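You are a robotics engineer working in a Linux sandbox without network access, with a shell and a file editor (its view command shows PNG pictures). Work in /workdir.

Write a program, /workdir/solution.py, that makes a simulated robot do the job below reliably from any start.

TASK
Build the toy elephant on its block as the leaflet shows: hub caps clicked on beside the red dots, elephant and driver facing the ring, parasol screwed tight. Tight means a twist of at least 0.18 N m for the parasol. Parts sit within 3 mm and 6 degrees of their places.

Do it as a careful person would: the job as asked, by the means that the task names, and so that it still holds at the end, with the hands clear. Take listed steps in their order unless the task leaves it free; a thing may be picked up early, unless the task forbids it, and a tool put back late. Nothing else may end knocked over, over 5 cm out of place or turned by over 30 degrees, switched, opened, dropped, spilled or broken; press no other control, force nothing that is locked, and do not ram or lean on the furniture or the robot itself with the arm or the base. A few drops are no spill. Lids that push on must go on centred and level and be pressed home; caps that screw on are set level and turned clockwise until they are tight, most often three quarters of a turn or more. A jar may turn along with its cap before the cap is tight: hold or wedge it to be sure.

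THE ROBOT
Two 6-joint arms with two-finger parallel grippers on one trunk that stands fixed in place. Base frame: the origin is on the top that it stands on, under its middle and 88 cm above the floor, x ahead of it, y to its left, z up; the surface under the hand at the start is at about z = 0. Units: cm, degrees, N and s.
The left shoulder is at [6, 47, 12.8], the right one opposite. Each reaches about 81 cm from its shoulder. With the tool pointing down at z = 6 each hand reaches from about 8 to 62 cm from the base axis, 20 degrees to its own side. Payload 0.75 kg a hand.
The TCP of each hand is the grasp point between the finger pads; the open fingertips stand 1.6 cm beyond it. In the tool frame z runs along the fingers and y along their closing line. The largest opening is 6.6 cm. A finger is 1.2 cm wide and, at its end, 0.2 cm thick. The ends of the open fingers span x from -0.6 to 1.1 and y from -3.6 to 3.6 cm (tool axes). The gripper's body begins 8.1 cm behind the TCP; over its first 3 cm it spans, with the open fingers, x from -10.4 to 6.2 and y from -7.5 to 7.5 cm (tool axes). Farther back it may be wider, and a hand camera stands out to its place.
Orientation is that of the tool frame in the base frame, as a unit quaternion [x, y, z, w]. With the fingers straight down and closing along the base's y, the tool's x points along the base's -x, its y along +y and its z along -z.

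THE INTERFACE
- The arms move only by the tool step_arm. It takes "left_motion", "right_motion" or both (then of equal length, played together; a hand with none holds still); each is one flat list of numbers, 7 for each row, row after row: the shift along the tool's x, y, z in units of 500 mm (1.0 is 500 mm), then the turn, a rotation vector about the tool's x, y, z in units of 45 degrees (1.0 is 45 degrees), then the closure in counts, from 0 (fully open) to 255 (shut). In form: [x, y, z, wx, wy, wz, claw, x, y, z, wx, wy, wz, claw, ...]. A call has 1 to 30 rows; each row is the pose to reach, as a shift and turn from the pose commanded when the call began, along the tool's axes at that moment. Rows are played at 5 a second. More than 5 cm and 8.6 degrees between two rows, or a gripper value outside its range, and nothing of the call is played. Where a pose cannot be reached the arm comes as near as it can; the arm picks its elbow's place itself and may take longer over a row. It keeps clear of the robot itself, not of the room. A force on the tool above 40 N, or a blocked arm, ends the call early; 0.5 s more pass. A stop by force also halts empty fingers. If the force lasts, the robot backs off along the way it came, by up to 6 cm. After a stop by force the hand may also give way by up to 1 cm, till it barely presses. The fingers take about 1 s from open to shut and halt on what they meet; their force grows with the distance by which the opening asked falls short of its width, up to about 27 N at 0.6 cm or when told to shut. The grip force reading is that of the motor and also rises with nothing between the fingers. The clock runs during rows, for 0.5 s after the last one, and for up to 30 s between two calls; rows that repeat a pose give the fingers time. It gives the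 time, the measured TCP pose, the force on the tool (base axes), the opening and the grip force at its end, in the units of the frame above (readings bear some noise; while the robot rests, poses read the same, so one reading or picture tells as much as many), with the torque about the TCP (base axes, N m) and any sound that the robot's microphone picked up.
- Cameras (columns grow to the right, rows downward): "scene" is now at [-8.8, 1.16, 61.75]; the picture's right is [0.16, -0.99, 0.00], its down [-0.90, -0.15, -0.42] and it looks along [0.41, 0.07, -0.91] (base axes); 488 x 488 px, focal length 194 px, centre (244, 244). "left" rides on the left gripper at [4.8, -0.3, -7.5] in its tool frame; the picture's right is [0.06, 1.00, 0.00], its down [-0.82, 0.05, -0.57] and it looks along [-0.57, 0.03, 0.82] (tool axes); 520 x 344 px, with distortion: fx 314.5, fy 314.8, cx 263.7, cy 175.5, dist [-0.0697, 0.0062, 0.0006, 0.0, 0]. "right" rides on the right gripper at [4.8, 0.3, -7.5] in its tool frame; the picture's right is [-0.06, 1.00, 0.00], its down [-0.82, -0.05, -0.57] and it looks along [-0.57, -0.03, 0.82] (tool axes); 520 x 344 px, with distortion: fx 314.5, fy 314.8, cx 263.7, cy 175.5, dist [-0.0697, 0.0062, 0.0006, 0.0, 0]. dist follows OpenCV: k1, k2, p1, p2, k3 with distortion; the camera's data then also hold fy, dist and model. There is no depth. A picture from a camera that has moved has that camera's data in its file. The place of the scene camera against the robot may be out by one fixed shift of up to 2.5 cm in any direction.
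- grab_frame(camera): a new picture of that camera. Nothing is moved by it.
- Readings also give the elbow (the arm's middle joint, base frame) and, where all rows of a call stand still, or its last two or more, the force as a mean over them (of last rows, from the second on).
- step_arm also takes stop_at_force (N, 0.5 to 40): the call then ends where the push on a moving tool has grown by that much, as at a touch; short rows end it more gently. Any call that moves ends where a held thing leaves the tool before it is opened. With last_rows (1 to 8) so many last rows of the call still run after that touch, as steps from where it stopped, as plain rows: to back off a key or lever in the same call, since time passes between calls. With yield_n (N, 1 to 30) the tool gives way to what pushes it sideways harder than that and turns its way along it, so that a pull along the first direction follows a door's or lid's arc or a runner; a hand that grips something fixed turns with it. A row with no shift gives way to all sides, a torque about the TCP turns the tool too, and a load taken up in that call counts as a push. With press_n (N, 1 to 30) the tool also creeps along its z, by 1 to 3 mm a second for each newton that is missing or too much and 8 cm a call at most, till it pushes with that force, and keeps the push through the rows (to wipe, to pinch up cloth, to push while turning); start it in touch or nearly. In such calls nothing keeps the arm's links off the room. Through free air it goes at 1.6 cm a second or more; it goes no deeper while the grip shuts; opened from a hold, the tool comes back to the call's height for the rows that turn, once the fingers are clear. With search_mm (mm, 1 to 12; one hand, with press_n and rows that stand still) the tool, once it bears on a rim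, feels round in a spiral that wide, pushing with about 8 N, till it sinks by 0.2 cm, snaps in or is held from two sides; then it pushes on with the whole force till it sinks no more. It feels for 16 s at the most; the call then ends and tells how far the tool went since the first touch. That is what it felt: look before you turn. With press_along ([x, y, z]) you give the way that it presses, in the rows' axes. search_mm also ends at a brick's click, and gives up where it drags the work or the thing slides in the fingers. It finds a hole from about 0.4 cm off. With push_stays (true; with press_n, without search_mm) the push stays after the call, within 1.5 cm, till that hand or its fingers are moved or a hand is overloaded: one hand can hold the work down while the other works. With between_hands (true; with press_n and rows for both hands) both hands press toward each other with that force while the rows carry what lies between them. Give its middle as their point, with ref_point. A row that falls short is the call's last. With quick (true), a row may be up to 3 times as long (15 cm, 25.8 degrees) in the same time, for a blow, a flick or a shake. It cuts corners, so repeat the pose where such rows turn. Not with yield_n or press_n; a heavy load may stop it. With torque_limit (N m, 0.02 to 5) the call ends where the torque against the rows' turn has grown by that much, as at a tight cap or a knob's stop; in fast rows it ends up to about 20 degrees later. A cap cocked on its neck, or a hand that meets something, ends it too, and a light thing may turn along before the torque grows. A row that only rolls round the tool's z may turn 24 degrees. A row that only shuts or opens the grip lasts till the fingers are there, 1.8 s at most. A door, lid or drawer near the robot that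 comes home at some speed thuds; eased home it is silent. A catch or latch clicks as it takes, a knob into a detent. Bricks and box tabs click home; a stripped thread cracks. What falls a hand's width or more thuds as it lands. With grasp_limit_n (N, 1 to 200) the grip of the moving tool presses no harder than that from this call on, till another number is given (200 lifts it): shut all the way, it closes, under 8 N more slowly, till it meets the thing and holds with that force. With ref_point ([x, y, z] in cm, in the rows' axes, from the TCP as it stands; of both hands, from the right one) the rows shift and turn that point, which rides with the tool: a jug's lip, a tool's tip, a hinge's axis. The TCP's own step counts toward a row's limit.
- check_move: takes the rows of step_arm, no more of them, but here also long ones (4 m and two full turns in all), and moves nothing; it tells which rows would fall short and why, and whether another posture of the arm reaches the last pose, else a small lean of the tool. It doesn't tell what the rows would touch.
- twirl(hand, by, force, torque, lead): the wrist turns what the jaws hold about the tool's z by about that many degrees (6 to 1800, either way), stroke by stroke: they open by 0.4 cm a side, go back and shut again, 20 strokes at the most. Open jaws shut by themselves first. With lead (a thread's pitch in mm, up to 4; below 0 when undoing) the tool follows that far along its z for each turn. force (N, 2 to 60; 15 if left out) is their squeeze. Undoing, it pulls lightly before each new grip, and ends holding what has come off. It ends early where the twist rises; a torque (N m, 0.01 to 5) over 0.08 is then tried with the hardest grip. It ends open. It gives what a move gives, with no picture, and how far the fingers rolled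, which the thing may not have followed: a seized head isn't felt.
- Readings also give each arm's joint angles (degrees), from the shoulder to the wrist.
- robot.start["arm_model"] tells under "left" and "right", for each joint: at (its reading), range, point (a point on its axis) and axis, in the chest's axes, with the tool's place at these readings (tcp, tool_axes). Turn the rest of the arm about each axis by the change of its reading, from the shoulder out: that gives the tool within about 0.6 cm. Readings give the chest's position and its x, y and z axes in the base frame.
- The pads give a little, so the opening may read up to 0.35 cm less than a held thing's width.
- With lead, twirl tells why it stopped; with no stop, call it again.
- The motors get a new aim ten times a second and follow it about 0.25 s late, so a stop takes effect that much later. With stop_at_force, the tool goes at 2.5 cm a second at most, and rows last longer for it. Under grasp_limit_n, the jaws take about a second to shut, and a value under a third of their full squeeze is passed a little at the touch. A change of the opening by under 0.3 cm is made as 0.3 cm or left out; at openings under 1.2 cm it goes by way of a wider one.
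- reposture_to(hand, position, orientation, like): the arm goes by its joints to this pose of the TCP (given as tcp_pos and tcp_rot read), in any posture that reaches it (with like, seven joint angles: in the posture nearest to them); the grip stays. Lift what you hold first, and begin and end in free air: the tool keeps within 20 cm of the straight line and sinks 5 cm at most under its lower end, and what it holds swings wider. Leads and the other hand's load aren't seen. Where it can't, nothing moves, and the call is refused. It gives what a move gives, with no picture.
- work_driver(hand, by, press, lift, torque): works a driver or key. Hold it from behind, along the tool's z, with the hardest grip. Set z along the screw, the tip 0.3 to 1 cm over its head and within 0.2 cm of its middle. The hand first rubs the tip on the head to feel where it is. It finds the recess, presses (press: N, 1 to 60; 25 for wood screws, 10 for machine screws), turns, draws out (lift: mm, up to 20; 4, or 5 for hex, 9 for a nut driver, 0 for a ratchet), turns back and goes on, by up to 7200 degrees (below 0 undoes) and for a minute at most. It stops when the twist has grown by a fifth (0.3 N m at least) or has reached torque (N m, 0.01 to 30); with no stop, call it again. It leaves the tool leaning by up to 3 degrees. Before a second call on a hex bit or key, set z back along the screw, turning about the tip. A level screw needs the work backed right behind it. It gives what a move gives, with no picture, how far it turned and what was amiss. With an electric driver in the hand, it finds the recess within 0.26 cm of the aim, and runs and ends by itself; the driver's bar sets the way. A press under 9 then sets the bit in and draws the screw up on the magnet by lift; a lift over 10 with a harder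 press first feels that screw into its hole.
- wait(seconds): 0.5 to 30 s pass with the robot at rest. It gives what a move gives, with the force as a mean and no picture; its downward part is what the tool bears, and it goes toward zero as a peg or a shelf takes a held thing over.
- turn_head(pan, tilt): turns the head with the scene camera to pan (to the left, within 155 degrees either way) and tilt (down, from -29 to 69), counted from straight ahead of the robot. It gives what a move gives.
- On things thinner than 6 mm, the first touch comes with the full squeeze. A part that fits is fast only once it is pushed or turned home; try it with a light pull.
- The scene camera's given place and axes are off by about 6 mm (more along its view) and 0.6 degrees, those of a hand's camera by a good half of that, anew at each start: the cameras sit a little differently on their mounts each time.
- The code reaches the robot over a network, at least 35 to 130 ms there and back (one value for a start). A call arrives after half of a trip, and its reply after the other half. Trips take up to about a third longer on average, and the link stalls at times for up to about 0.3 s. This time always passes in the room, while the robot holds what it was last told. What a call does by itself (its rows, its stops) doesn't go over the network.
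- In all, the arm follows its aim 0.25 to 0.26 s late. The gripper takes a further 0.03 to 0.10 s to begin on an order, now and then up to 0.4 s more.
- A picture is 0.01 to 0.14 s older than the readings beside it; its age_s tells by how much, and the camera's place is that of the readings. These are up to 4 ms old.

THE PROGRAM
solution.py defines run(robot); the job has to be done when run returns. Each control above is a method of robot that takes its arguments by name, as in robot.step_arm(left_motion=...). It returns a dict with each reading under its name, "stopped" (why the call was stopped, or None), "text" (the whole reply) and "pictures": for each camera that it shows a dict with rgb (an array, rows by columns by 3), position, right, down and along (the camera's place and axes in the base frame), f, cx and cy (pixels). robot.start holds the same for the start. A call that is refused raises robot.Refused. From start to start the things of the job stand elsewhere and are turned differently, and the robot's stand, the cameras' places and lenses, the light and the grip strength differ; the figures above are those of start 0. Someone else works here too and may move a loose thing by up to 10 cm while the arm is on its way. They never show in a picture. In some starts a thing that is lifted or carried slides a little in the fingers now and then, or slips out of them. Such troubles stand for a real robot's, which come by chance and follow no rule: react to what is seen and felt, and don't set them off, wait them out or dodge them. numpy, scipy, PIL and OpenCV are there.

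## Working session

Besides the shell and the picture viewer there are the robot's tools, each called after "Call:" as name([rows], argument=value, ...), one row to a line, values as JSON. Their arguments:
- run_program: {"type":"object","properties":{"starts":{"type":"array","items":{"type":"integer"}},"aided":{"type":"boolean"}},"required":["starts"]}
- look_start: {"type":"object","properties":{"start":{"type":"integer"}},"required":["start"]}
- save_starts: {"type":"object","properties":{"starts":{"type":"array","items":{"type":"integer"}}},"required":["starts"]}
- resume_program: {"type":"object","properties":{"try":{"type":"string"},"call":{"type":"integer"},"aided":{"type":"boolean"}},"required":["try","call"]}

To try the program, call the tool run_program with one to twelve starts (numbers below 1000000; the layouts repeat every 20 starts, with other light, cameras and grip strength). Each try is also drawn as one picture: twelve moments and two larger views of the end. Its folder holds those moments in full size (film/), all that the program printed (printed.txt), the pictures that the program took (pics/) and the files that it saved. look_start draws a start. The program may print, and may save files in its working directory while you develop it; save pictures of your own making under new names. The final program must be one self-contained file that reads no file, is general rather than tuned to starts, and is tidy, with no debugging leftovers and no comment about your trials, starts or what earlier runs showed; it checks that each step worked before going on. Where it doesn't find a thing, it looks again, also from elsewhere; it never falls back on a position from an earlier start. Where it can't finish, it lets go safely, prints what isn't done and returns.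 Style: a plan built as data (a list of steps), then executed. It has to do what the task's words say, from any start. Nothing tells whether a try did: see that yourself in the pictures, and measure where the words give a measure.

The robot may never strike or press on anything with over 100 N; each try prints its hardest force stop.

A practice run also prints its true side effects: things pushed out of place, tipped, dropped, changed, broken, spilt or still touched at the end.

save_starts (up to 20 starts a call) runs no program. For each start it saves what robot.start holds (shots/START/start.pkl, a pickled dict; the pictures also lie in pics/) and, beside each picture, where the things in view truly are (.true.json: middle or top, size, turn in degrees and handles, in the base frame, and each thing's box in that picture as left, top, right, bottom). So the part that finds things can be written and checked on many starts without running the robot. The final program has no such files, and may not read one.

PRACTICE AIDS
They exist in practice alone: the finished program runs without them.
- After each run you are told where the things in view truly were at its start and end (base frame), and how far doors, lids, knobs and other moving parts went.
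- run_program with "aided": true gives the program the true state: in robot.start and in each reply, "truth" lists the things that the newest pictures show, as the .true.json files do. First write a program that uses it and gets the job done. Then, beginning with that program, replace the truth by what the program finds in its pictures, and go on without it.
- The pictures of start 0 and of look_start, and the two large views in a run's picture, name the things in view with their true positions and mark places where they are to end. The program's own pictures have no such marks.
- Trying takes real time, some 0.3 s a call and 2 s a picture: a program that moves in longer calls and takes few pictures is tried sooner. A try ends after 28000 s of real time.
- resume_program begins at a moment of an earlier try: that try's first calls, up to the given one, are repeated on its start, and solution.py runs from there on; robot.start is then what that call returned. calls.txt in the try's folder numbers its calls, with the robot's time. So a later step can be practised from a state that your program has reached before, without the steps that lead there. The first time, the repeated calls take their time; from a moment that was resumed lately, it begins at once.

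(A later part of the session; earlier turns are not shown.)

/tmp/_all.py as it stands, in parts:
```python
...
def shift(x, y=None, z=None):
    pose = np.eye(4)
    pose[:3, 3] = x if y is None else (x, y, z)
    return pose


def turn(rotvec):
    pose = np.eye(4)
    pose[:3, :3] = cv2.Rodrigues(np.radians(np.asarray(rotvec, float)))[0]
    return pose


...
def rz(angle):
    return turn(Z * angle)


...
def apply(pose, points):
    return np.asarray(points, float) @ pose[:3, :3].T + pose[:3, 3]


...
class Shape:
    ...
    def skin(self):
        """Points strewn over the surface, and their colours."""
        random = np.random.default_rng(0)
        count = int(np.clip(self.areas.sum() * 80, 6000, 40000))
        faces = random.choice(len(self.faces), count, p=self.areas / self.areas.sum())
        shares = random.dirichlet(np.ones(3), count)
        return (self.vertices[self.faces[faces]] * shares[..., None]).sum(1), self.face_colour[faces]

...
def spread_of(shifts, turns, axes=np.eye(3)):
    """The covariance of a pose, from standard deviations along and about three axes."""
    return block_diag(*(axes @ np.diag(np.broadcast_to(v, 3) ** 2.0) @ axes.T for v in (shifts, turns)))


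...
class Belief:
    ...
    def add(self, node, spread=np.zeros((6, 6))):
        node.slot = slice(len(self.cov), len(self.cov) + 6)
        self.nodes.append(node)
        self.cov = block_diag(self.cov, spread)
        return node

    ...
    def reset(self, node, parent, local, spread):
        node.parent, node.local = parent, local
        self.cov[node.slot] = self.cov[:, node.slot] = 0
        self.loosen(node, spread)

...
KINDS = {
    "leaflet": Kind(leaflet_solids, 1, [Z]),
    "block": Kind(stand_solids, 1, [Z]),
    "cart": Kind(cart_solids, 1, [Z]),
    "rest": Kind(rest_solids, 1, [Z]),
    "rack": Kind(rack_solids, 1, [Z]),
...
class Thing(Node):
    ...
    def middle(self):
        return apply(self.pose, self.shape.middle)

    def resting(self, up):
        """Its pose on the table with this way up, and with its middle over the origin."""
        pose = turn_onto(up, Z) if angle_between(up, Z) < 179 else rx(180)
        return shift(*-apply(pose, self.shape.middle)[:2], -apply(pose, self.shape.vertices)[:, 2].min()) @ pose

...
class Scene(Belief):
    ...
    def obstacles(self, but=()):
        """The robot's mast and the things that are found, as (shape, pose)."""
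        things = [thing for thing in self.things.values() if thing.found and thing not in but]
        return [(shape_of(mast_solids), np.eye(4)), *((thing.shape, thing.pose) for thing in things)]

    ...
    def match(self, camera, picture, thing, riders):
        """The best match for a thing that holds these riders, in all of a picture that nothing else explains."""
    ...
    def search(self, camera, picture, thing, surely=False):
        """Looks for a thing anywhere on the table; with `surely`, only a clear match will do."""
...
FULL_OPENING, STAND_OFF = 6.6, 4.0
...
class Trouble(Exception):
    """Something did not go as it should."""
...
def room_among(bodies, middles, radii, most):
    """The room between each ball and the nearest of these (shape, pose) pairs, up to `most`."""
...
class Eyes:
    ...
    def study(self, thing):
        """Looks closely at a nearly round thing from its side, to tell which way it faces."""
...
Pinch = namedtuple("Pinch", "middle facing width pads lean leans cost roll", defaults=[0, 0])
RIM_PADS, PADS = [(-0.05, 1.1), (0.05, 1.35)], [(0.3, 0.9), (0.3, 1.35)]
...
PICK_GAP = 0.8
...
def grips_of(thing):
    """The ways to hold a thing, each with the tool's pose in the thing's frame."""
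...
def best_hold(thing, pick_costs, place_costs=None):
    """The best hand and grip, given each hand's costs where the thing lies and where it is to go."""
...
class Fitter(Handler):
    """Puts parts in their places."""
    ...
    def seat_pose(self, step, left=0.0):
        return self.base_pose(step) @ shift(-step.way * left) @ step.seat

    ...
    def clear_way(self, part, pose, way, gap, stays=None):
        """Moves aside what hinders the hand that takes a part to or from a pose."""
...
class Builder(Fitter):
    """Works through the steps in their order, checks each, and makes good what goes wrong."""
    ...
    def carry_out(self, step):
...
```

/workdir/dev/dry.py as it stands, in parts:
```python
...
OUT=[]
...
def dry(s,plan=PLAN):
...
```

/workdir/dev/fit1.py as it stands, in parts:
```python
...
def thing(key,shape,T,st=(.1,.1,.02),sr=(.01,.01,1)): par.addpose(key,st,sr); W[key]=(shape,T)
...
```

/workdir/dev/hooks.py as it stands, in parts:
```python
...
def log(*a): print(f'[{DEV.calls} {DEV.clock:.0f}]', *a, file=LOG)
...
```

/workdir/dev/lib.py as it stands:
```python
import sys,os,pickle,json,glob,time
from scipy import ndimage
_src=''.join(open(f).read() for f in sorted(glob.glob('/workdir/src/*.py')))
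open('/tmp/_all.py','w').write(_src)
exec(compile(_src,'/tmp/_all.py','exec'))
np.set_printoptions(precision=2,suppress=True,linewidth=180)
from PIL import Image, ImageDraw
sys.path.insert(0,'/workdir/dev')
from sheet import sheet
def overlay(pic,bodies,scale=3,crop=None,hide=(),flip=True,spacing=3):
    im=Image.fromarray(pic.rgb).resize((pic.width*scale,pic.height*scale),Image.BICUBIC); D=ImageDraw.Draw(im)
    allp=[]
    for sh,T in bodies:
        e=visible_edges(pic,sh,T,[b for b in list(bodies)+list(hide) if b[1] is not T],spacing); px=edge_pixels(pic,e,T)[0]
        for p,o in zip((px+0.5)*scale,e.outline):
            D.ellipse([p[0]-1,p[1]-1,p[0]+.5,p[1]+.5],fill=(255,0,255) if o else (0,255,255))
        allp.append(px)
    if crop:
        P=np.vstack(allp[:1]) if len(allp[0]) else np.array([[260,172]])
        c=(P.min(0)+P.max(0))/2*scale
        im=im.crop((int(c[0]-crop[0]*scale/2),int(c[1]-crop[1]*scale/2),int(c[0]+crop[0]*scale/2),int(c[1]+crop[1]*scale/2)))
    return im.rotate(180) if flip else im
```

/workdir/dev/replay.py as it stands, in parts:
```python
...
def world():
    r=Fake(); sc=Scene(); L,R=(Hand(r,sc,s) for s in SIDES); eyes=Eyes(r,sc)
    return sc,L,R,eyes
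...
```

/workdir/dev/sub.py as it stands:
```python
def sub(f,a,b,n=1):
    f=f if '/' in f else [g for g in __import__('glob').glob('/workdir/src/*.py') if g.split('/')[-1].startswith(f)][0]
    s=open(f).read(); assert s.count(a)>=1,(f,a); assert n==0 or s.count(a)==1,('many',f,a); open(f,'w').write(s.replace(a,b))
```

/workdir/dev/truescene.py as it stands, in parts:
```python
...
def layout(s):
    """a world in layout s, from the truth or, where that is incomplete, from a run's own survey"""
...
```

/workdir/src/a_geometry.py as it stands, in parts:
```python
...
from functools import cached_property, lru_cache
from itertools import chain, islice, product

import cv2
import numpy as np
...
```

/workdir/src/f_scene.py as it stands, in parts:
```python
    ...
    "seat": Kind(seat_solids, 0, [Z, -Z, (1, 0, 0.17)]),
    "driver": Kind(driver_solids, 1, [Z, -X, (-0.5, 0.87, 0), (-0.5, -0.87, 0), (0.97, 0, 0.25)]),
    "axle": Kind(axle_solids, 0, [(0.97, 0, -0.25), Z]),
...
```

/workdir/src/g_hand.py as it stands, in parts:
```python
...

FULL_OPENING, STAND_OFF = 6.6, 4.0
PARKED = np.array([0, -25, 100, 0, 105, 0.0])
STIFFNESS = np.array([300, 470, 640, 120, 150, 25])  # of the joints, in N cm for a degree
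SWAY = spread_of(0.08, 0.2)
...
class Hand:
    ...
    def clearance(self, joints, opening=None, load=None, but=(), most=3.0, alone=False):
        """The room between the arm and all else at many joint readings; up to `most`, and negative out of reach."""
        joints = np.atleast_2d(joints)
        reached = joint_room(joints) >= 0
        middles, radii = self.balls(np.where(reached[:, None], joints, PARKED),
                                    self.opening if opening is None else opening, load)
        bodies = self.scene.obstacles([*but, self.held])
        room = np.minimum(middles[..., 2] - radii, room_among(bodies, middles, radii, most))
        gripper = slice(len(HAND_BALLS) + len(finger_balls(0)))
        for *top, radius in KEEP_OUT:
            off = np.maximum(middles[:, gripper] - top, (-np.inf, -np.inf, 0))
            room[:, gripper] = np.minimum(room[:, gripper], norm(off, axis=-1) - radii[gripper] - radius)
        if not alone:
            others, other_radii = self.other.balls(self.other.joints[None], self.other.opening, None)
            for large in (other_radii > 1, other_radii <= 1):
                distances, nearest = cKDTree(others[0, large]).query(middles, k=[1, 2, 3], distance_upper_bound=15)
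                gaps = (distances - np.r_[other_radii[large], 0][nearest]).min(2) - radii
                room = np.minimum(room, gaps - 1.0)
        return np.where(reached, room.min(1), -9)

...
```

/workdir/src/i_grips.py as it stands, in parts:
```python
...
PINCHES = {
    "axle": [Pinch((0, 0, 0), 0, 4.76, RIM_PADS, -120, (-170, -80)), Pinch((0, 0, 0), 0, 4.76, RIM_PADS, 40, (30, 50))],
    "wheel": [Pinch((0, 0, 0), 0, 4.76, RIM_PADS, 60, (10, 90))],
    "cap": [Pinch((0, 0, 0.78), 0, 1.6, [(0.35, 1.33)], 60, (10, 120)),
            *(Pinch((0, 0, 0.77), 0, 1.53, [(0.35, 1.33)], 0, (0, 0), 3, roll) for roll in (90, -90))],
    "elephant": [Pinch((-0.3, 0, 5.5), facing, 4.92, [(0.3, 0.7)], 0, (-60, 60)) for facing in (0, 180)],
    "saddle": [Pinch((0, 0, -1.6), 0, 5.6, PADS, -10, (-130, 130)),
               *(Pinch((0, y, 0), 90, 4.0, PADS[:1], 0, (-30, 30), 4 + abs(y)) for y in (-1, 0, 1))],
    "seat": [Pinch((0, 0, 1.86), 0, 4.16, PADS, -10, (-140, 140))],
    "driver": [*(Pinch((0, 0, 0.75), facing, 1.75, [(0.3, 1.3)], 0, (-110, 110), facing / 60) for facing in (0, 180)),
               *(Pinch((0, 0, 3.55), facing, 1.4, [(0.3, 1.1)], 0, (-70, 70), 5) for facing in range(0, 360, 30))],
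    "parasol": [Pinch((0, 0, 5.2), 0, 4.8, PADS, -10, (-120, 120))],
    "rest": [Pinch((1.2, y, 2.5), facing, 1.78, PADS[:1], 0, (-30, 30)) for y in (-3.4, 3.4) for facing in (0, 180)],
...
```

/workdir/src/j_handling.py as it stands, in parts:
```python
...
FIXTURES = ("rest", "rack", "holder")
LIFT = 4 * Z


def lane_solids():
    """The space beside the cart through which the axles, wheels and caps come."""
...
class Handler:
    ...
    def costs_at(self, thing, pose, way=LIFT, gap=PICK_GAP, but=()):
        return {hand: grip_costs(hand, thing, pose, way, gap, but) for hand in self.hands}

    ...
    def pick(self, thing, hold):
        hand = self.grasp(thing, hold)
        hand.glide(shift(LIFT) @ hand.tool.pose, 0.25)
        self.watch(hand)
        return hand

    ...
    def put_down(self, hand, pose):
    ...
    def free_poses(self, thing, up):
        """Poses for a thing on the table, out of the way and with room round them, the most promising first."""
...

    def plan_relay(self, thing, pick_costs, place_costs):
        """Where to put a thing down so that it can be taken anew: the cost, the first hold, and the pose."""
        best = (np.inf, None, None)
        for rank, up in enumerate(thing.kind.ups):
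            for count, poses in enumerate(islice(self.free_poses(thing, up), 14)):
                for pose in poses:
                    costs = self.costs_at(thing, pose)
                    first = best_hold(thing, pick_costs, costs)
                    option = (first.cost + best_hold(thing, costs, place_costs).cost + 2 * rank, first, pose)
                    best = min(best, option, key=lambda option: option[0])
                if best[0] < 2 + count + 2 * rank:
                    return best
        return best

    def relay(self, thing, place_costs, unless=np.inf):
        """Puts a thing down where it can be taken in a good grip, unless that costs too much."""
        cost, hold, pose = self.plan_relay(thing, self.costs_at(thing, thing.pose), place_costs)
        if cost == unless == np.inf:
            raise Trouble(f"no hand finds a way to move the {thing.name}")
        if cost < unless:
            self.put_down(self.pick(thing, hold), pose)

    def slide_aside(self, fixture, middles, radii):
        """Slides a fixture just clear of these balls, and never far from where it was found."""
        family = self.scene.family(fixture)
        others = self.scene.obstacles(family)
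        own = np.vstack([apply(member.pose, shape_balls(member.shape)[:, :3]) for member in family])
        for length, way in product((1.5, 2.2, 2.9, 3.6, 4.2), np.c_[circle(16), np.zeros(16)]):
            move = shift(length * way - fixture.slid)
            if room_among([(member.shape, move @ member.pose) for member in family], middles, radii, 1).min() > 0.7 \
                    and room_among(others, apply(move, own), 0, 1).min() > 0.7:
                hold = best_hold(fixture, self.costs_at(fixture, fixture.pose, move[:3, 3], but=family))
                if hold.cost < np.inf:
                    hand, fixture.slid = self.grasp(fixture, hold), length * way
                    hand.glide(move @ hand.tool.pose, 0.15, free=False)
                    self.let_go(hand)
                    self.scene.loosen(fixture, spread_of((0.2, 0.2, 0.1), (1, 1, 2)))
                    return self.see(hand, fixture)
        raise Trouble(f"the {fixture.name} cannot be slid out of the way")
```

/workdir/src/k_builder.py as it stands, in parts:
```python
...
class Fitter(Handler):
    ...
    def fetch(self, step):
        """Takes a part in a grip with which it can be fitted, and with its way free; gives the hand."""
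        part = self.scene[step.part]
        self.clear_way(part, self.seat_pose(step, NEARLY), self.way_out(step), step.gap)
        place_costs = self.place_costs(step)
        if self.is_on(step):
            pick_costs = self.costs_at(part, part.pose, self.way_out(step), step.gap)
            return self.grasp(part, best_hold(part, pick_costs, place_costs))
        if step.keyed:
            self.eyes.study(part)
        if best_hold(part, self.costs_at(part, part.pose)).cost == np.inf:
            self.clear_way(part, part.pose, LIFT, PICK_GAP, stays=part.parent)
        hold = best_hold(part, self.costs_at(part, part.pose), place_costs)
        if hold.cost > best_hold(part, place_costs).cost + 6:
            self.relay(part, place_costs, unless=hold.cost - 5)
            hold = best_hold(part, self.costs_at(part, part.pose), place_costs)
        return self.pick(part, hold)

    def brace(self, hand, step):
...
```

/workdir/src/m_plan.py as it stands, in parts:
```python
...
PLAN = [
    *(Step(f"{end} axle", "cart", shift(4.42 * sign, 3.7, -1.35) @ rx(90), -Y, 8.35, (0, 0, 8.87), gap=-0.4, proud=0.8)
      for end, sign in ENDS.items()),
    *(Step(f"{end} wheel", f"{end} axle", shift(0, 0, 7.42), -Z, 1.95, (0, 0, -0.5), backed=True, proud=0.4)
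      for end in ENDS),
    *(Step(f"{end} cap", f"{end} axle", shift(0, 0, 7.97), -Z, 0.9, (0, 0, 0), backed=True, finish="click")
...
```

```bash
cd /workdir; cat > dev/caps.py <<'EOF'
import sys,re,glob
for pat in sys.argv[1:]:
  for run in sorted(glob.glob(f'/workdir/runs/{pat}*')):
    L=open(run+'/log.txt').read()
    for seg in re.split(r'(?=STEP )',L):
        if not re.match(r'STEP \w+ cap',seg): continue
        out=[];on=False
        for l in seg.split('\n'):
            m=re.search(r'tip left (\S+)',l)
            if m:
                on|=float(m[1])<0.5
                if on: out.append('(%d)'%(100*float(m[1])))
            m=re.search(r'move (\w)\w+ rows/pace 0.12 .* F \[\s*(\S+)\s+(\S+)',l)
            if m and on: out.append('%s%d'%(m[1].upper(),abs(float(m[3]))))
            if 'snap' in l: out.append('SNAP'); on=True
            if 'passed its limit' in l: out.append('STOP')
            if 'TROUBLE' in l: out.append('FAIL')
        print(run[14:].replace('_start',':'),seg[5:6],' '.join(out))
EOF
python3 dev/caps.py 034 037 048
```

```text
034:29 f (33) R13 (17) L23 R0 (25) L4 R17 (26) L5 R18 (23) L18 SNAP R27 (18) (24) (16)
034:29 r (28) R19 (23) L26 R2 (25) L2 R0 (22) L10 SNAP R28 (16) (24) (27) (20)
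034:30 f (27) R18 (26) L0 R11 (31) L5 R22 (22) L21 SNAP R21 (19) (22) (14)
034:30 r (31) R20 (27) L11 R0 (32) L8 R19 (33) L13 R24 (30) L13 SNAP R32 (28) (33) (28) (19)
034:34 f (24) L9 R7 (28) L15 R22 (28) L22 R21 (24) L17 SNAP R28 (17) (21) (13)
034:34 r (41) R9 (30) L14 R1 (30) L23 R12 (28) L25 R16 (27) L35 SNAP R18 (16) (17) (14)
034:35 f (39) R18 (28) L0 R2 (28) L9 R23 (28) SNAP L21 R30 (18) (28) (18)
034:35 r (41) R17 (34) L12 R5 (34) L12 R4 (35) L18 R5 (33) L19 SNAP R31 (22) (30) (22)
034:36 f (33) L1 R2 (33) L11 R22 (30) L24 SNAP R11 (20) (28) (20)
034:36 r (39) R19 (36) L9 R4 (38) L19 R22 (36) SNAP L24 R29 (25) (34) (28) (10)
034:37 f (32) R16 (15) L2 R1 (14) L13 R22 (13) L23 R26 (13) SNAP L15 R32 (10) (17) (11)
034:37 r (30) R15 (26) L26 R5 (28) L14 R16 (28) L22 SNAP R14 (17) (23) (17)
037:20 f (41) R19 (14) L19 R10 (14) L25 R15 (12) L24 SNAP R32 (-1) (4) (9)
037:20 r (40) R19 (25) L19 R7 (28) L18 SNAP R20 (19) (16) (17)
037:24 f (40) R17 (20) L0 R22 (15) L19 SNAP R27 (3) (8) (7)
037:24 r (32) R11 (33) L9 R6 (35) L14 R22 (36) L22 R23 (33) L17 R28 (28) SNAP L26 R6 (28) (34) (26) (10)
037:27 f (22) R17 (20) L22 R0 (24) L8 SNAP R24 (9) (17) (12)
037:27 r (38) R23 (23) L18 R6 (27) L9 SNAP R30 (11) (12) (17)
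037:28 f (34) R20 (23) L21 R1 (26) L24 R16 (27) L8 SNAP R27 (12) (16) (10)
037:28 r (31) R21 (26) L11 R9 (27) L21 R8 (25) SNAP L22 R33 (16) (16) (14)
037:32 f (34) R10 (28) L0 R0 (28) L0 R13 (28) L9 SNAP R22 (20) (28) (21)
037:32 r (35) R10 (16) L5 R1 (17) L1 R12 (15) L33 SNAP R23 (6) (14) (10)
037:33 f (39) R16 (22) L17 R0 (25) L17 R3 (25) L8 SNAP R24 (14) (16) (15)
037:33 r (32) R18 (21) L10 R0 (17) L18 SNAP R26 (4) (11) (9)
037:38 f (39) R22 (28) L18 R4 (28) L5 SNAP R13 (20) (24) (18)
037:38 r (30) R21 (25) L15 R5 (31) L13 R20 (28) L21 SNAP R30 (19) (18) (16)
037:39 f (16) L20 R2 (13) L17 R25 (8) SNAP L26 R28 (-1) (3) (9)
037:39 r (23) L25 R8 (22) L21 R7 (20) SNAP L26 STOP R5 (10) (11) (12)
048:100 f (35) R25 (26) L0 R4 (21) L15 R9 (12) L18 SNAP R27 (2) (8) (10)
048:100 r (33) R22 (25) L25 R0 (24) L18 R22 (18) L19 SNAP R0 (2) (8) (7)
048:101 f (46) R17 (12) L7 R2 (9) L12 R28 (4) L22 SNAP R21 (2) (6) (10)
048:101 r (17) R9 (13) L24 R2 (11) L28 R19 (8) SNAP L35 (-7) (6)
048:102 f (43) R17 (37) L9 R3 (37) L17 R3 (38) L13 SNAP R10 (28) (23) (20)
048:102 r (38) R14 (36) L13 R2 (34) L9 SNAP R18 (24) (13) (16)
048:103 f (35) R25 (28) L4 R4 (35) L7 R13 (33) L15 SNAP R19 (23) (28) (21)
048:103 r (38) R20 (33) L16 R2 (35) L14 R0 (31) L26 SNAP R2 (21) (31) (22)
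048:104 f (49) R15 (33) L17 R3 (35) L22 R24 (31) L20 SNAP R17 (32) (31) (27) (10)
048:104 r (27) L11 R4 (30) L24 R19 (28) L11 SNAP R28 (21) (20) (20)
048:105 f (31) R21 (25) L3 R4 (24) L13 R20 (23) L15 SNAP R29 (14) (25) (17)
048:105 r (37) R17 (31) L1 R6 (32) L19 R21 (30) L26 SNAP R3 (24) (33) (21)
048:106 f (33) R23 (23) L1 R5 (17) L15 SNAP R30 (9) (15) (10)
048:106 r (34) R21 (19) L25 R0 (17) L19 R2 (15) L21 SNAP R2 (5) (7) (7)
048:107 f (22) R23 (16) L12 R7 (14) L17 R30 (10) L19 R39 (14) L25 STOP R7 (20) L31 R37 (16) L0 (113) FAIL
048:107 f (28) L1 R0 (28) L6 R23 (25) SNAP L10 (21) (19)
048:107 r (13) L19 R5 (16) L11 R3 (13) L16 R2 (15) L11 STOP R0 (16) L23 R25 (23) L7 (131) FAIL
048:107 r (36) R21 (28) L23 R10 (34) L7 R24 (30) L28 SNAP R1 (11) (18) (15) (15)
```

```bash
cd /workdir; cat > dev/fall.py <<'EOF'
"""fall.py parts n seed: dry runs with a part fallen near its way to the cart"""
_a=sys_argv=__import__('sys').argv
__name__='x'; exec(open('/workdir/dev/dry.py').read())
def staged(s,k):
    w=layout(s)
    b=Builder.__new__(Builder); b.scene,b.hands,b.eyes=w[0],list(w[1:3]),w[3]; b.steps={st.part:st for st in PLAN}; b.done=set(); b.screwed=0
    for st in PLAN[:k]: b.scene.reset(b.scene[st.part],b.scene[st.base],st.seat,spread_of(.01,.1)); b.done.add(st.part)
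    return b
Fitter.screw=lambda s,st:None
Builder.tighten=lambda s,st:None
def trial(name,up,seed):
    global STAT
    rng=np.random.default_rng(seed); s=int(rng.choice([x for x in range(20) if x not in (1,7,13,18)]))
    ks=[k for k,st in enumerate(PLAN) if st.part.endswith(name)]; k=int(rng.choice(ks)); st=PLAN[k]
    b=staged(s,k); sc=b.scene; p=sc[st.part]; a,z=p.middle,b.seat_pose(st,st.travel)[:3,3]
    while True:
        xy=(a+(z-a)*rng.uniform()**2)[:2]+rng.normal(0,3.5,2)
        pose=shift(*xy,0)@rz(rng.uniform(0,360))@p.resting(up)
        if room_among(sc.obstacles([p]),apply(pose,p.shape.skin[0][:600]),0,1).min()>0.1: break
    pose=shift(0,0,rng.normal(0,0.05))@pose@shift(p.shape.middle)@turn(rng.normal(0,1.5,3))@shift(-p.shape.middle)
    sc.reset(p,None,pose,spread_of(.01,.1))
    STAT=dict(rows=0,calls=0,looks=0); OUT.clear(); t0=time.time(); ok=True
    try: b.carry_out(st)
    except Trouble as e: OUT.append(f'FAIL {e}'); ok=False
    return ok,f'  L{s} seed {seed} at {xy.round(0)} {time.time()-t0:.0f}s '+' '.join(OUT),b
if len(_a)>2:
  for name in _a[1].split(','):
    name,*sel=name.split(':')
    for u,up in enumerate(KINDS[name].ups):
        if sel and str(u) not in sel: continue
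        R=[trial(name,up,1000*u+i+int(_a[3]))[:2] for i in range(int(_a[2]))]
        print(name,u,np.round(up,2),'%d/%d'%(sum(r[0] for r in R),len(R)),flush=True)
        for r in R:
            if not r[0] or '-v' in _a: print(r[1][:190],flush=True)
EOF
cat > /tmp/e.py <<'EOF'
exec(open('/workdir/dev/sub.py').read())
sub('f_', '[Z, -X, (-0.5, 0.87, 0), (-0.5, -0.87, 0), (0.97, 0, 0.25)]', '[Z, -X, *((x, y * side, 0) for x, y in ((-0.1, 1), (-0.7, 0.7)) for side in (1, -1)),\n                                      (0.97, 0, 0.25)]')
EOF
python3 /tmp/e.py; (timeout 570 python3 dev/fall.py driver,seat,parasol 6 0 > /tmp/o1 2>&1 & timeout 570 python3 dev/fall.py cap,wheel,axle,saddle,elephant 6 0 > /tmp/o2 2>&1; wait); cat /tmp/o1 /tmp/o2
```

```text
driver 0 [0. 0. 1.] 5/6
  L9 seed 1 at [ 21. -12.] 2s study:True FAIL no hand reaches the driver or its place
driver 1 [-1. -0. -0.] 2/6
  L4 seed 1000 at [48. -3.] 1s study:True FAIL no hand reaches the driver or its place
  L17 seed 1001 at [ 28. -17.] 66s study:True FAIL no hand finds a way to move the driver
  L11 seed 1002 at [ 36. -14.] 64s study:True FAIL no hand finds a way to move the driver
  L8 seed 1005 at [27.  9.] 81s study:True FAIL no hand finds a way to move the driver
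driver 2 [-0.1  1.   0. ] 3/6
  L4 seed 2000 at [41. -9.] 1s study:True FAIL no hand reaches the driver or its place
  L0 seed 2001 at [33. -8.] 1s study:True FAIL no hand reaches the driver or its place
  L14 seed 2004 at [ 48. -14.] 1s study:True FAIL no hand reaches the driver or its place
driver 3 [-0.1 -1.   0. ] 1/6
  L15 seed 3000 at [ 43. -12.] 1s study:True FAIL no hand reaches the driver or its place
  L6 seed 3001 at [ 27. -13.] 1s study:True FAIL no hand reaches the driver or its place
  L9 seed 3002 at [ 29. -13.] 1s study:True FAIL no hand reaches the driver or its place
  L19 seed 3003 at [35.  0.] 1s study:True FAIL no hand reaches the driver or its place
  L6 seed 3004 at [14. -5.] 1s study:True FAIL no hand reaches the driver or its place
driver 4 [-0.7  0.7  0. ] 0/6
  L16 seed 4000 at [28. -4.] 1s study:True FAIL no hand reaches the driver or its place
  L19 seed 4001 at [33.  3.] 1s study:True FAIL no hand reaches the driver or its place
  L2 seed 4002 at [ 32. -15.] 1s study:True FAIL no hand reaches the driver or its place
  L3 seed 4003 at [ 37. -14.] 1s study:True FAIL no hand reaches the driver or its place
  L15 seed 4004 at [48. -9.] 1s study:True FAIL no hand reaches the driver or its place
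  L17 seed 4005 at [ 31. -17.] 1s study:True FAIL no hand reaches the driver or its place
driver 5 [-0.7 -0.7  0. ] 0/6
  L9 seed 5000 at [ 31. -16.] 1s study:True FAIL no hand reaches the driver or its place
  L2 seed 5001 at [ 37. -10.] 1s study:True FAIL no hand reaches the driver or its place
  L14 seed 5002 at [ 40. -10.] 1s study:True FAIL no hand reaches the driver or its place
  L5 seed 5003 at [ 36. -21.] 1s study:True FAIL no hand reaches the driver or its place
  L0 seed 5004 at [26. -8.] 1s study:True FAIL no hand reaches the driver or its place
  L16 seed 5005 at [ 33. -17.] 1s study:True FAIL no hand reaches the driver or its place
driver 6 [0.97 0.   0.25] 5/6
  L19 seed 6001 at [25. -8.] 1s study:True FAIL no hand reaches the driver or its place
seat 0 [0. 0. 1.] 6/6
seat 1 [-0. -0. -1.] 0/6
  L4 seed 1000 at [13. 12.] 4s FAIL no hand reaches the seat or its place
  L17 seed 1001 at [34. 29.] 4s FAIL no hand reaches the seat or its place
  L11 seed 1002 at [44. 19.] 5s FAIL no hand reaches the seat or its place
  L5 seed 1003 at [30. 31.] 4s FAIL no hand reaches the seat or its place
  L14 seed 1004 at [27.  3.] 5s FAIL no hand reaches the seat or its place
  L8 seed 1005 at [31. 11.] 5s FAIL no hand reaches the seat or its place
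seat 2 [1.   0.   0.17] 4/6
  L0 seed 2001 at [14.  8.] 5s FAIL no hand reaches the seat or its place
  L14 seed 2004 at [29.  3.] 5s FAIL no hand reaches the seat or its place
parasol 0 [1. 0. 0.] 6/6
cap 0 [1. 0. 0.] 6/6
cap 1 [0. 0. 1.] 5/6
  L8 seed 1005 at [26.  4.] 1s FAIL no hand reaches the front cap or its place
wheel 0 [0. 0. 1.] 6/6
wheel 1 [1. 0. 0.] 6/6
axle 0 [ 0.97  0.   -0.25] 6/6
axle 1 [0. 0. 1.] 0/6
  L4 seed 1000 at [43. 23.] 35s eleph:l1/-30 FAIL no hand finds a way to move the rear axle
  L17 seed 1001 at [28.  3.] 20s eleph:l0/-10 FAIL no hand finds a way to move the rear axle
  L11 seed 1002 at [ 7. 12.] 1s FAIL no hand reaches the front axle or its place
  L5 seed 1003 at [30.  1.] 25s saddl:r2/-10 <r tight 0.09 2.99 glide/settle> <r tight 0.04 0.82 glide/settle> FAIL no hand finds a way to move the front axle
  L14 seed 1004 at [33. 10.] 36s FAIL no hand finds a way to move the front axle
  L8 seed 1005 at [26. 22.] 19s eleph:l1/10 FAIL no hand finds a way to move the front axle
saddle 0 [0. 0. 1.] 6/6
saddle 1 [-0. -0. -1.] 4/6
  L4 seed 1000 at [35.  7.] 0s FAIL no hand reaches the saddle or its place
  L5 seed 1003 at [30.  1.] 0s FAIL no hand reaches the saddle or its place
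saddle 2 [1. 0. 0.] 4/6
  L4 seed 2000 at [29.  0.] 0s FAIL no hand reaches the saddle or its place
  L5 seed 2005 at [35.  6.] 0s FAIL no hand reaches the saddle or its place
saddle 3 [0. 1. 0.] 3/6
  L9 seed 3002 at [31. 16.] 0s FAIL no hand reaches the saddle or its place
  L19 seed 3003 at [32.  9.] 0s FAIL no hand reaches the saddle or its place
  L11 seed 3005 at [15. 28.] 0s FAIL no hand reaches the saddle or its place
elephant 0 [0. 0. 1.] 6/6
elephant 1 [0.1 1.  0. ] 0/6
  L4 seed 1000 at [50. 16.] 0s FAIL no hand reaches the elephant or its place
  L17 seed 1001 at [27. 20.] 0s FAIL no hand reaches the elephant or its place
  L11 seed 1002 at [33. 12.] 0s FAIL no hand reaches the elephant or its place
  L5 seed 1003 at [41. 21.] 0s FAIL no hand reaches the elephant or its place
  L14 seed 1004 at [48. 11.] 0s FAIL no hand reaches the elephant or its place
  L8 seed 1005 at [32. 17.] 0s FAIL no hand reaches the elephant or its place
elephant 2 [ 0.1 -1.   0. ] 0/6
  L4 seed 2000 at [51. 17.] 0s FAIL no hand reaches the elephant or its place
  L0 seed 2001 at [26. 16.] 0s FAIL no hand reaches the elephant or its place
  L16 seed 2002 at [40. 12.] 0s FAIL no hand reaches the elephant or its place
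  L15 seed 2003 at [42.  9.] 0s FAIL no hand reaches the elephant or its place
  L14 seed 2004 at [48. 12.] 0s FAIL no hand reaches the elephant or its place
  L5 seed 2005 at [46. 19.] 0s FAIL no hand reaches the elephant or its place
```

```bash
cd /workdir; cat > /tmp/e.py <<'EOF'
exec(open('/workdir/dev/sub.py').read())
s=open('/workdir/src/j_handling.py').read()
i=s.index('    def plan_relay'); j=s.index('    def slide_aside')
s=s[:i]+'''    def plan_relay(self, thing, pick_costs, place_costs):
        """Where to put a thing down so that it can be taken anew, for its place or for further stops on its way."""
        stops, best = [], Relay(np.inf, None, None)

        def onward(stop):
            return stop.extra + best_hold(thing, stop.costs, place_costs).cost

        def by_way_of(stop):
            hold = best_hold(thing, pick_costs, stop.costs)
            return Relay(hold.cost + onward(stop), hold, stop.pose)

        for rank, up in enumerate(thing.kind.ups):
            for count, poses in enumerate(islice(self.free_poses(thing, up), 5 if rank else 14)):
                stops += [Stop(pose, self.costs_at(thing, pose), 2 * rank) for pose in poses]
                best = min(best, *map(by_way_of, stops[-len(poses):]), key=attrgetter("cost"))
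                if best.cost < 2 + count + 2 * rank:
                    return best
        for _ in range(2):
            if stops and best.cost == np.inf:
                place_costs = {hand: np.hstack([stop.costs[hand] + onward(stop) for stop in stops]) for hand in self.hands}
                best = min(map(by_way_of, stops), key=attrgetter("cost"))
        return best

    def relay(self, thing, place_costs, unless=np.inf):
        """Puts a thing down where it can be taken in a better grip, unless that costs too much; tells if it did."""
        cost, hold, pose = self.plan_relay(thing, self.costs_at(thing, thing.pose), place_costs)
        if cost == unless == np.inf:
            raise Trouble(f"no hand finds a way to move the {thing.name}")
        if cost < unless:
            self.put_down(self.pick(thing, hold), pose)
        return cost < unless

'''+s[j:]
open('/workdir/src/j_handling.py','w').write(s)
sub('j_','''LIFT = 4 * Z
''','''LIFT = 4 * Z
Stop = namedtuple("Stop", "pose costs extra")
Relay = namedtuple("Relay", "cost hold pose")
''')
sub('a_','from itertools import chain, islice, product\n','from itertools import chain, islice, product\nfrom operator import attrgetter\n')
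sub('k_','''        if step.keyed:
            self.eyes.study(part)
        if best_hold(part, self.costs_at(part, part.pose)).cost == np.inf:
            self.clear_way(part, part.pose, LIFT, PICK_GAP, stays=part.parent)
        hold = best_hold(part, self.costs_at(part, part.pose), place_costs)
        if hold.cost > best_hold(part, place_costs).cost + 6:
            self.relay(part, place_costs, unless=hold.cost - 5)
            hold = best_hold(part, self.costs_at(part, part.pose), place_costs)
        return self.pick(part, hold)
''','''        for enough in (best_hold(part, place_costs).cost + 6, *[np.inf] * 3):
            if step.keyed:
                self.eyes.study(part)
            if best_hold(part, self.costs_at(part, part.pose)).cost == np.inf:
                self.clear_way(part, part.pose, LIFT, PICK_GAP, stays=part.parent)
            hold = best_hold(part, self.costs_at(part, part.pose), place_costs)
            if hold.cost < enough or not self.relay(part, place_costs, unless=hold.cost - 5):
                break
        return self.pick(part, hold)
''')
sub('g_','room = np.minimum(middles[..., 2] - radii, room_among(bodies, middles, radii, most))','room = np.minimum(middles[..., 2] - radii + GRAZE, room_among(bodies, middles, radii, most))')
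sub('g_','FULL_OPENING, STAND_OFF = 6.6, 4.0\n','FULL_OPENING, STAND_OFF = 6.6, 4.0\nGRAZE = 0.15  # the fingertips may come nearer to the table than to all else\n')
sub('i_','''    "axle": [Pinch((0, 0, 0), 0, 4.76, RIM_PADS, -120, (-170, -80)), Pinch((0, 0, 0), 0, 4.76, RIM_PADS, 40, (30, 50))],
''','''    "axle": [Pinch((0, 0, 0), 0, 4.76, RIM_PADS, -120, (-170, -80)), Pinch((0, 0, 0), 0, 4.76, RIM_PADS, 40, (30, 50)),
             *(Pinch((0, 0, 3.5), 0, 0.58, PADS[:1], lean, (lean - 10, lean + 10), 6) for lean in (60, -60))],
''')
sub('i_','''    "elephant": [Pinch((-0.3, 0, 5.5), facing, 4.92, [(0.3, 0.7)], 0, (-60, 60)) for facing in (0, 180)],
''','''    "elephant": [*(Pinch((-0.3, 0, 5.5), facing, 4.92, [(0.3, 0.7)], 0, (-60, 60)) for facing in (0, 180)),
                 *(Pinch((0.1, 0.65 * side, 5.64), 90 + 90 * way * side, 4.4, PADS[1:], 0, (-20, 20), 6, 90 * way)
                   for side in (1, -1) for way in (1, -1))],
''')
sub('i_','''4 + abs(y)) for y in (-1, 0, 1))],
''','''4 + abs(y)) for y in (-1, 0, 1)),
               *(Pinch((0, 2.1 * side, -0.5), 90, 4.0, PADS[:1], 45 * side, (-130, 130), 6) for side in (1, -1))],
''')
sub('i_','''    "seat": [Pinch((0, 0, 1.86), 0, 4.16, PADS, -10, (-140, 140))],
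''','''    "seat": [Pinch((0, 0, 1.86), 0, 4.16, PADS, -10, (-140, 140)),
             Pinch((0, 0, 0.8), 0, 3.72, PADS[1:], 180, (120, 240), 4)],
''')
sub('i_','''               *(Pinch((0, 0, 3.55), facing, 1.4, [(0.3, 1.1)], 0, (-70, 70), 5) for facing in range(0, 360, 30))],
''','''               *(Pinch((-0.35, 0, 0.65), facing, 2.37, [(0.3, 1.3)], 0, (-110, 110), 4) for facing in (90, 270)),
               *(Pinch((0, 0, 3.55), facing, 1.4, [(0.3, 1.25)], 0, (-90, 90), 6) for facing in range(0, 360, 15))],
''')
EOF
python3 /tmp/e.py; cat > /tmp/t.py <<'EOF'
exec(open('/workdir/dev/replay.py').read())
sc,L,R,eyes=world()
for n in ('front axle','elephant','saddle','seat','driver'):
    G=grips_of(sc[n]); print(n,len(G),Counter((g.width,tuple(g.middle)) for g in G).values())
for g in grips_of(sc['elephant']):
    if g.width==4.4: print(g.pose[:3,3],g.pose[:3,2],g.pose[:3,0])
for g in grips_of(sc['saddle']):
    if g.width==4 and abs(g.middle[1])>2 and g.cost<6.3: print(g.pose[:3,3],g.pose[:3,2],g.pose[:3,0])
EOF
python3 /tmp/t.py
```

```text
front axle 32 dict_values([26, 6])
elephant 46 dict_values([26, 10, 10])
saddle 129 dict_values([54, 7, 7, 7, 27, 27])
seat 71 dict_values([58, 13])
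driver 548 dict_values([46, 46, 456])
[0.28 2.02 5.64] [-0.34 -0.94 -0.  ] [ 0.94 -0.34 -0.  ]
[0.04 2.03 5.64] [-0.17 -0.98 -0.  ] [ 0.98 -0.17 -0.  ]
[-0.2   2.    5.64] [-0. -1. -0.] [ 1. -0.  0.]
[-0.43  1.93  5.64] [ 0.17 -0.98 -0.  ] [0.98 0.17 0.  ]
[-0.64  1.82  5.64] [ 0.34 -0.94 -0.  ] [0.94 0.34 0.  ]
[-0.08  2.02  5.64] [ 0.34 -0.94 -0.  ] [-0.94 -0.34 -0.  ]
[0.16 2.03 5.64] [ 0.17 -0.98 -0.  ] [-0.98 -0.17 -0.  ]
[0.4  2.   5.64] [ 0. -1. -0.] [-1.  0.  0.]
[0.63 1.93 5.64] [-0.17 -0.98 -0.  ] [-0.98  0.17  0.  ]
[0.84 1.82 5.64] [-0.34 -0.94 -0.  ] [-0.94  0.34  0.  ]
[-0.08 -2.02  5.64] [ 0.34  0.94 -0.  ] [-0.94  0.34 -0.  ]
[ 0.16 -2.03  5.64] [ 0.17  0.98 -0.  ] [-0.98  0.17 -0.  ]
[ 0.4  -2.    5.64] [ 0.  1. -0.] [-1.  0.  0.]
[ 0.63 -1.93  5.64] [-0.17  0.98 -0.  ] [-0.98 -0.17  0.  ]
[ 0.84 -1.82  5.64] [-0.34  0.94 -0.  ] [-0.94 -0.34  0.  ]
[ 0.28 -2.02  5.64] [-0.34  0.94 -0.  ] [ 0.94  0.34 -0.  ]
[ 0.04 -2.03  5.64] [-0.17  0.98 -0.  ] [ 0.98  0.17 -0.  ]
[-0.2  -2.    5.64] [ 0.  1. -0.] [ 1. -0.  0.]
[-0.43 -1.93  5.64] [ 0.17  0.98 -0.  ] [ 0.98 -0.17  0.  ]
[-0.64 -1.82  5.64] [ 0.34  0.94 -0.  ] [ 0.94 -0.34  0.  ]
[ 0.    2.91 -0.  ] [-0.   -0.64 -0.77] [-0.   -0.77  0.64]
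[ 0.    2.98 -0.15] [-0.   -0.77 -0.64] [-0.   -0.64  0.77]
[-0.   -2.6   0.31] [ 0.    0.77 -0.64] [-0.   -0.64 -0.77]
[-0.   -2.45  0.38] [ 0.    0.64 -0.77] [-0.   -0.77 -0.64]
```

```bash
cd /workdir; ls; wc -l src/*; ls dev; cat dev/dryall.sh; cat dev/dry.py; cat dev/fall.py
```

```text
dev
pics
runs
shots
solution.py
src
start0
    88 src/a_geometry.py
   118 src/b_shapes.py
    65 src/c_kinematics.py
   159 src/c_models.py
   241 src/d_vision.py
   194 src/e_belief.py
   247 src/f_scene.py
   341 src/g_hand.py
   151 src/h_eyes.py
    92 src/i_grips.py
   195 src/j_handling.py
   309 src/k_builder.py
   160 src/l_builder.py
    21 src/m_plan.py
  2381 total
an1.py
an2.py
an3.py
ba.py
base0.py
build.py
caps.py
chk.py
crop.py
dry.py
dryall.sh
ent.py
fall.py
fit1.pkl
fit1.py
fric.py
gba.py
hooks.py
kin0.py
kinerr.py
kinfit.py
lg.sh
lib.py
m_cart.py
m_finger.py
mk.py
ov.sh
plot.py
refine.py
relook.py
replay.py
shape0.pkl
sheet.py
show.py
stiff.py
sub.py
t_search.py
topview.py
tr.py
truescene.py
tune.py
tw.py
x_feel.py
x_hyst.py
x_job.py
x_leaf.py
x_reach.py
x_settle.py
x_survey.py
x_torque.py
x_tw.py
x_tw2.py
x_tw3.py
x_tw4.py
x_tw5.py
x_tw6.py
zoom.py
cd /workdir; (python3 dev/dry.py 0,1,2,3,4,5,6,7,8,9 > /tmp/o1 2>&1 &  python3 dev/dry.py 10,11,12,13,14,15,16,17,18,19 > /tmp/o2 2>&1; wait); cat /tmp/o1 /tmp/o2 | cut -c1-420
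"""dry.py layouts: the whole plan with a perfect robot and perfect knowledge; reports costs, relays and the least clearance"""
exec(open('/workdir/dev/truescene.py').read())
class Refused(Exception): pass
OUT=[]
def fake_play(self,aims,**o):
    self.aim=np.array(aims[-1]); STAT['rows']+=len(aims); STAT['calls']+=1
    return True
def fake_follow(self,path,pace=1.0,free=True,**o):
    p=spaced(self.side,np.vstack([self.joints,path]),pace); STAT['rows']+=len(p)+3; STAT['calls']+=1+len(p)//27
    fine=spaced(self.side,np.vstack([self.joints,path]),0.15,False)
    but=self.scene.family(self.held) if self.held else []
    r=self.clearance(fine,but=but,alone=True).min(); r2=self.clearance(fine,but=list(self.scene.things.values())).min()
    if min(r,r2)<0.1 and not (sys._getframe(2).f_code.co_name in ('push','back','let_go','unbrace') and r2>0.1): OUT.append(f'<{self.side[0]} tight {r:.2f} {r2:.2f} {sys._getframe(1).f_code.co_name}/{sys._getframe(2).f_code.co_name}>')
    self.linkage.joints=np.array(path[-1]); self.linkage.correct(0); self.aim=self.joints
    return True
def fake_grip(self,opening,limit=200):
    self.opening=round(opening,2) if opening>0 else STAT['width']; STAT['calls']+=1; STAT['rows']+=6
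Hand.play,Hand.follow,Hand.grip=fake_play,fake_follow,fake_grip
Hand.take_aim=lambda s,*a,**k:None
def fake_look(self,hand,slacks=None,**k):
    STAT['looks']+=1; self.scene.sounds='snap'
    return {t:True for t in self.scene.things.values()}
Eyes.look=fake_look
def fake_study(self,thing):
    OUT.append("study:%s"%bool(self.go_and_see(thing.middle, 14, 60, thing.pose[:3, 0], [thing])))
Eyes.study=fake_study
_g=Handler.grasp
def grasp(self,thing,hold):
    STAT['width']=hold.grip.width; g=hold.grip.pose
    OUT.append(f"{thing.name.replace('front ','f').replace('rear ','r')[:5]}:{hold.hand.side[0]}{hold.cost:.0f}/{np.degrees(np.arctan2(-g[0,2],-g[2,2])):.0f}")
    return _g(self,thing,hold)
Handler.grasp=grasp
def fake_screw(self,step):
    part=self.scene[step.part]; hold,arc=self.plan_strokes(part); OUT.append(f'screw {hold.hand.side[0]}{hold.cost:.0f}/{arc}'); self.approach(part,hold)
Fitter.screw=fake_screw
def dry(s,plan=PLAN):
    global STAT
    STAT=dict(rows=0,calls=0,looks=0); OUT.clear(); w=layout(s)
    if not w: return
    b=Builder.__new__(Builder); b.scene,b.hands,b.eyes=w[0],list(w[1:3]),w[3]; b.steps={st.part:st for st in PLAN}; b.done=set(); t0=time.time()
    try:
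        for st in plan:
            for h in b.hands: h.park()
            b.carry_out(st)
    except Trouble as e: OUT.append(f'FAIL {st.part}: {e}')
    print(s,'%.0fs'%(time.time()-t0),' '.join(OUT),STAT['calls'],STAT['looks'],flush=True)
    return b
if __name__=='__main__':
    for s in map(int,sys.argv[1].split(',')): dry(s)
"""fall.py parts n seed: dry runs with a part fallen near its way to the cart"""
_a=sys_argv=__import__('sys').argv
__name__='x'; exec(open('/workdir/dev/dry.py').read())
def staged(s,k):
    w=layout(s)
    b=Builder.__new__(Builder); b.scene,b.hands,b.eyes=w[0],list(w[1:3]),w[3]; b.steps={st.part:st for st in PLAN}; b.done=set(); b.screwed=0
    for st in PLAN[:k]: b.scene.reset(b.scene[st.part],b.scene[st.base],st.seat,spread_of(.01,.1)); b.done.add(st.part)
    return b
Fitter.screw=lambda s,st:None
Builder.tighten=lambda s,st:None
def trial(name,up,seed):
    global STAT
    rng=np.random.default_rng(seed); s=int(rng.choice([x for x in range(20) if x not in (1,7,13,18)]))
    ks=[k for k,st in enumerate(PLAN) if st.part.endswith(name)]; k=int(rng.choice(ks)); st=PLAN[k]
    b=staged(s,k); sc=b.scene; p=sc[st.part]; a,z=p.middle,b.seat_pose(st,st.travel)[:3,3]
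    while True:
        xy=(a+(z-a)*rng.uniform()**2)[:2]+rng.normal(0,3.5,2)
        pose=shift(*xy,0)@rz(rng.uniform(0,360))@p.resting(up)
        if room_among(sc.obstacles([p]),apply(pose,p.shape.skin[0][:600]),0,1).min()>0.1: break
    pose=shift(0,0,rng.normal(0,0.05))@pose@shift(p.shape.middle)@turn(rng.normal(0,1.5,3))@shift(-p.shape.middle)
    sc.reset(p,None,pose,spread_of(.01,.1))
    STAT=dict(rows=0,calls=0,looks=0); OUT.clear(); t0=time.time(); ok=True
    try: b.carry_out(st)
    except Trouble as e: OUT.append(f'FAIL {e}'); ok=False
    return ok,f'  L{s} seed {seed} at {xy.round(0)} {time.time()-t0:.0f}s '+' '.join(OUT),b
if len(_a)>2:
  for name in _a[1].split(','):
    name,*sel=name.split(':')
    for u,up in enumerate(KINDS[name].ups):
        if sel and str(u) not in sel: continue
        R=[trial(name,up,1000*u+i+int(_a[3]))[:2] for i in range(int(_a[2]))]
        print(name,u,np.round(up,2),'%d/%d'%(sum(r[0] for r in R),len(R)),flush=True)
        for r in R:
            if not r[0] or '-v' in _a: print(r[1][:190],flush=True)
```

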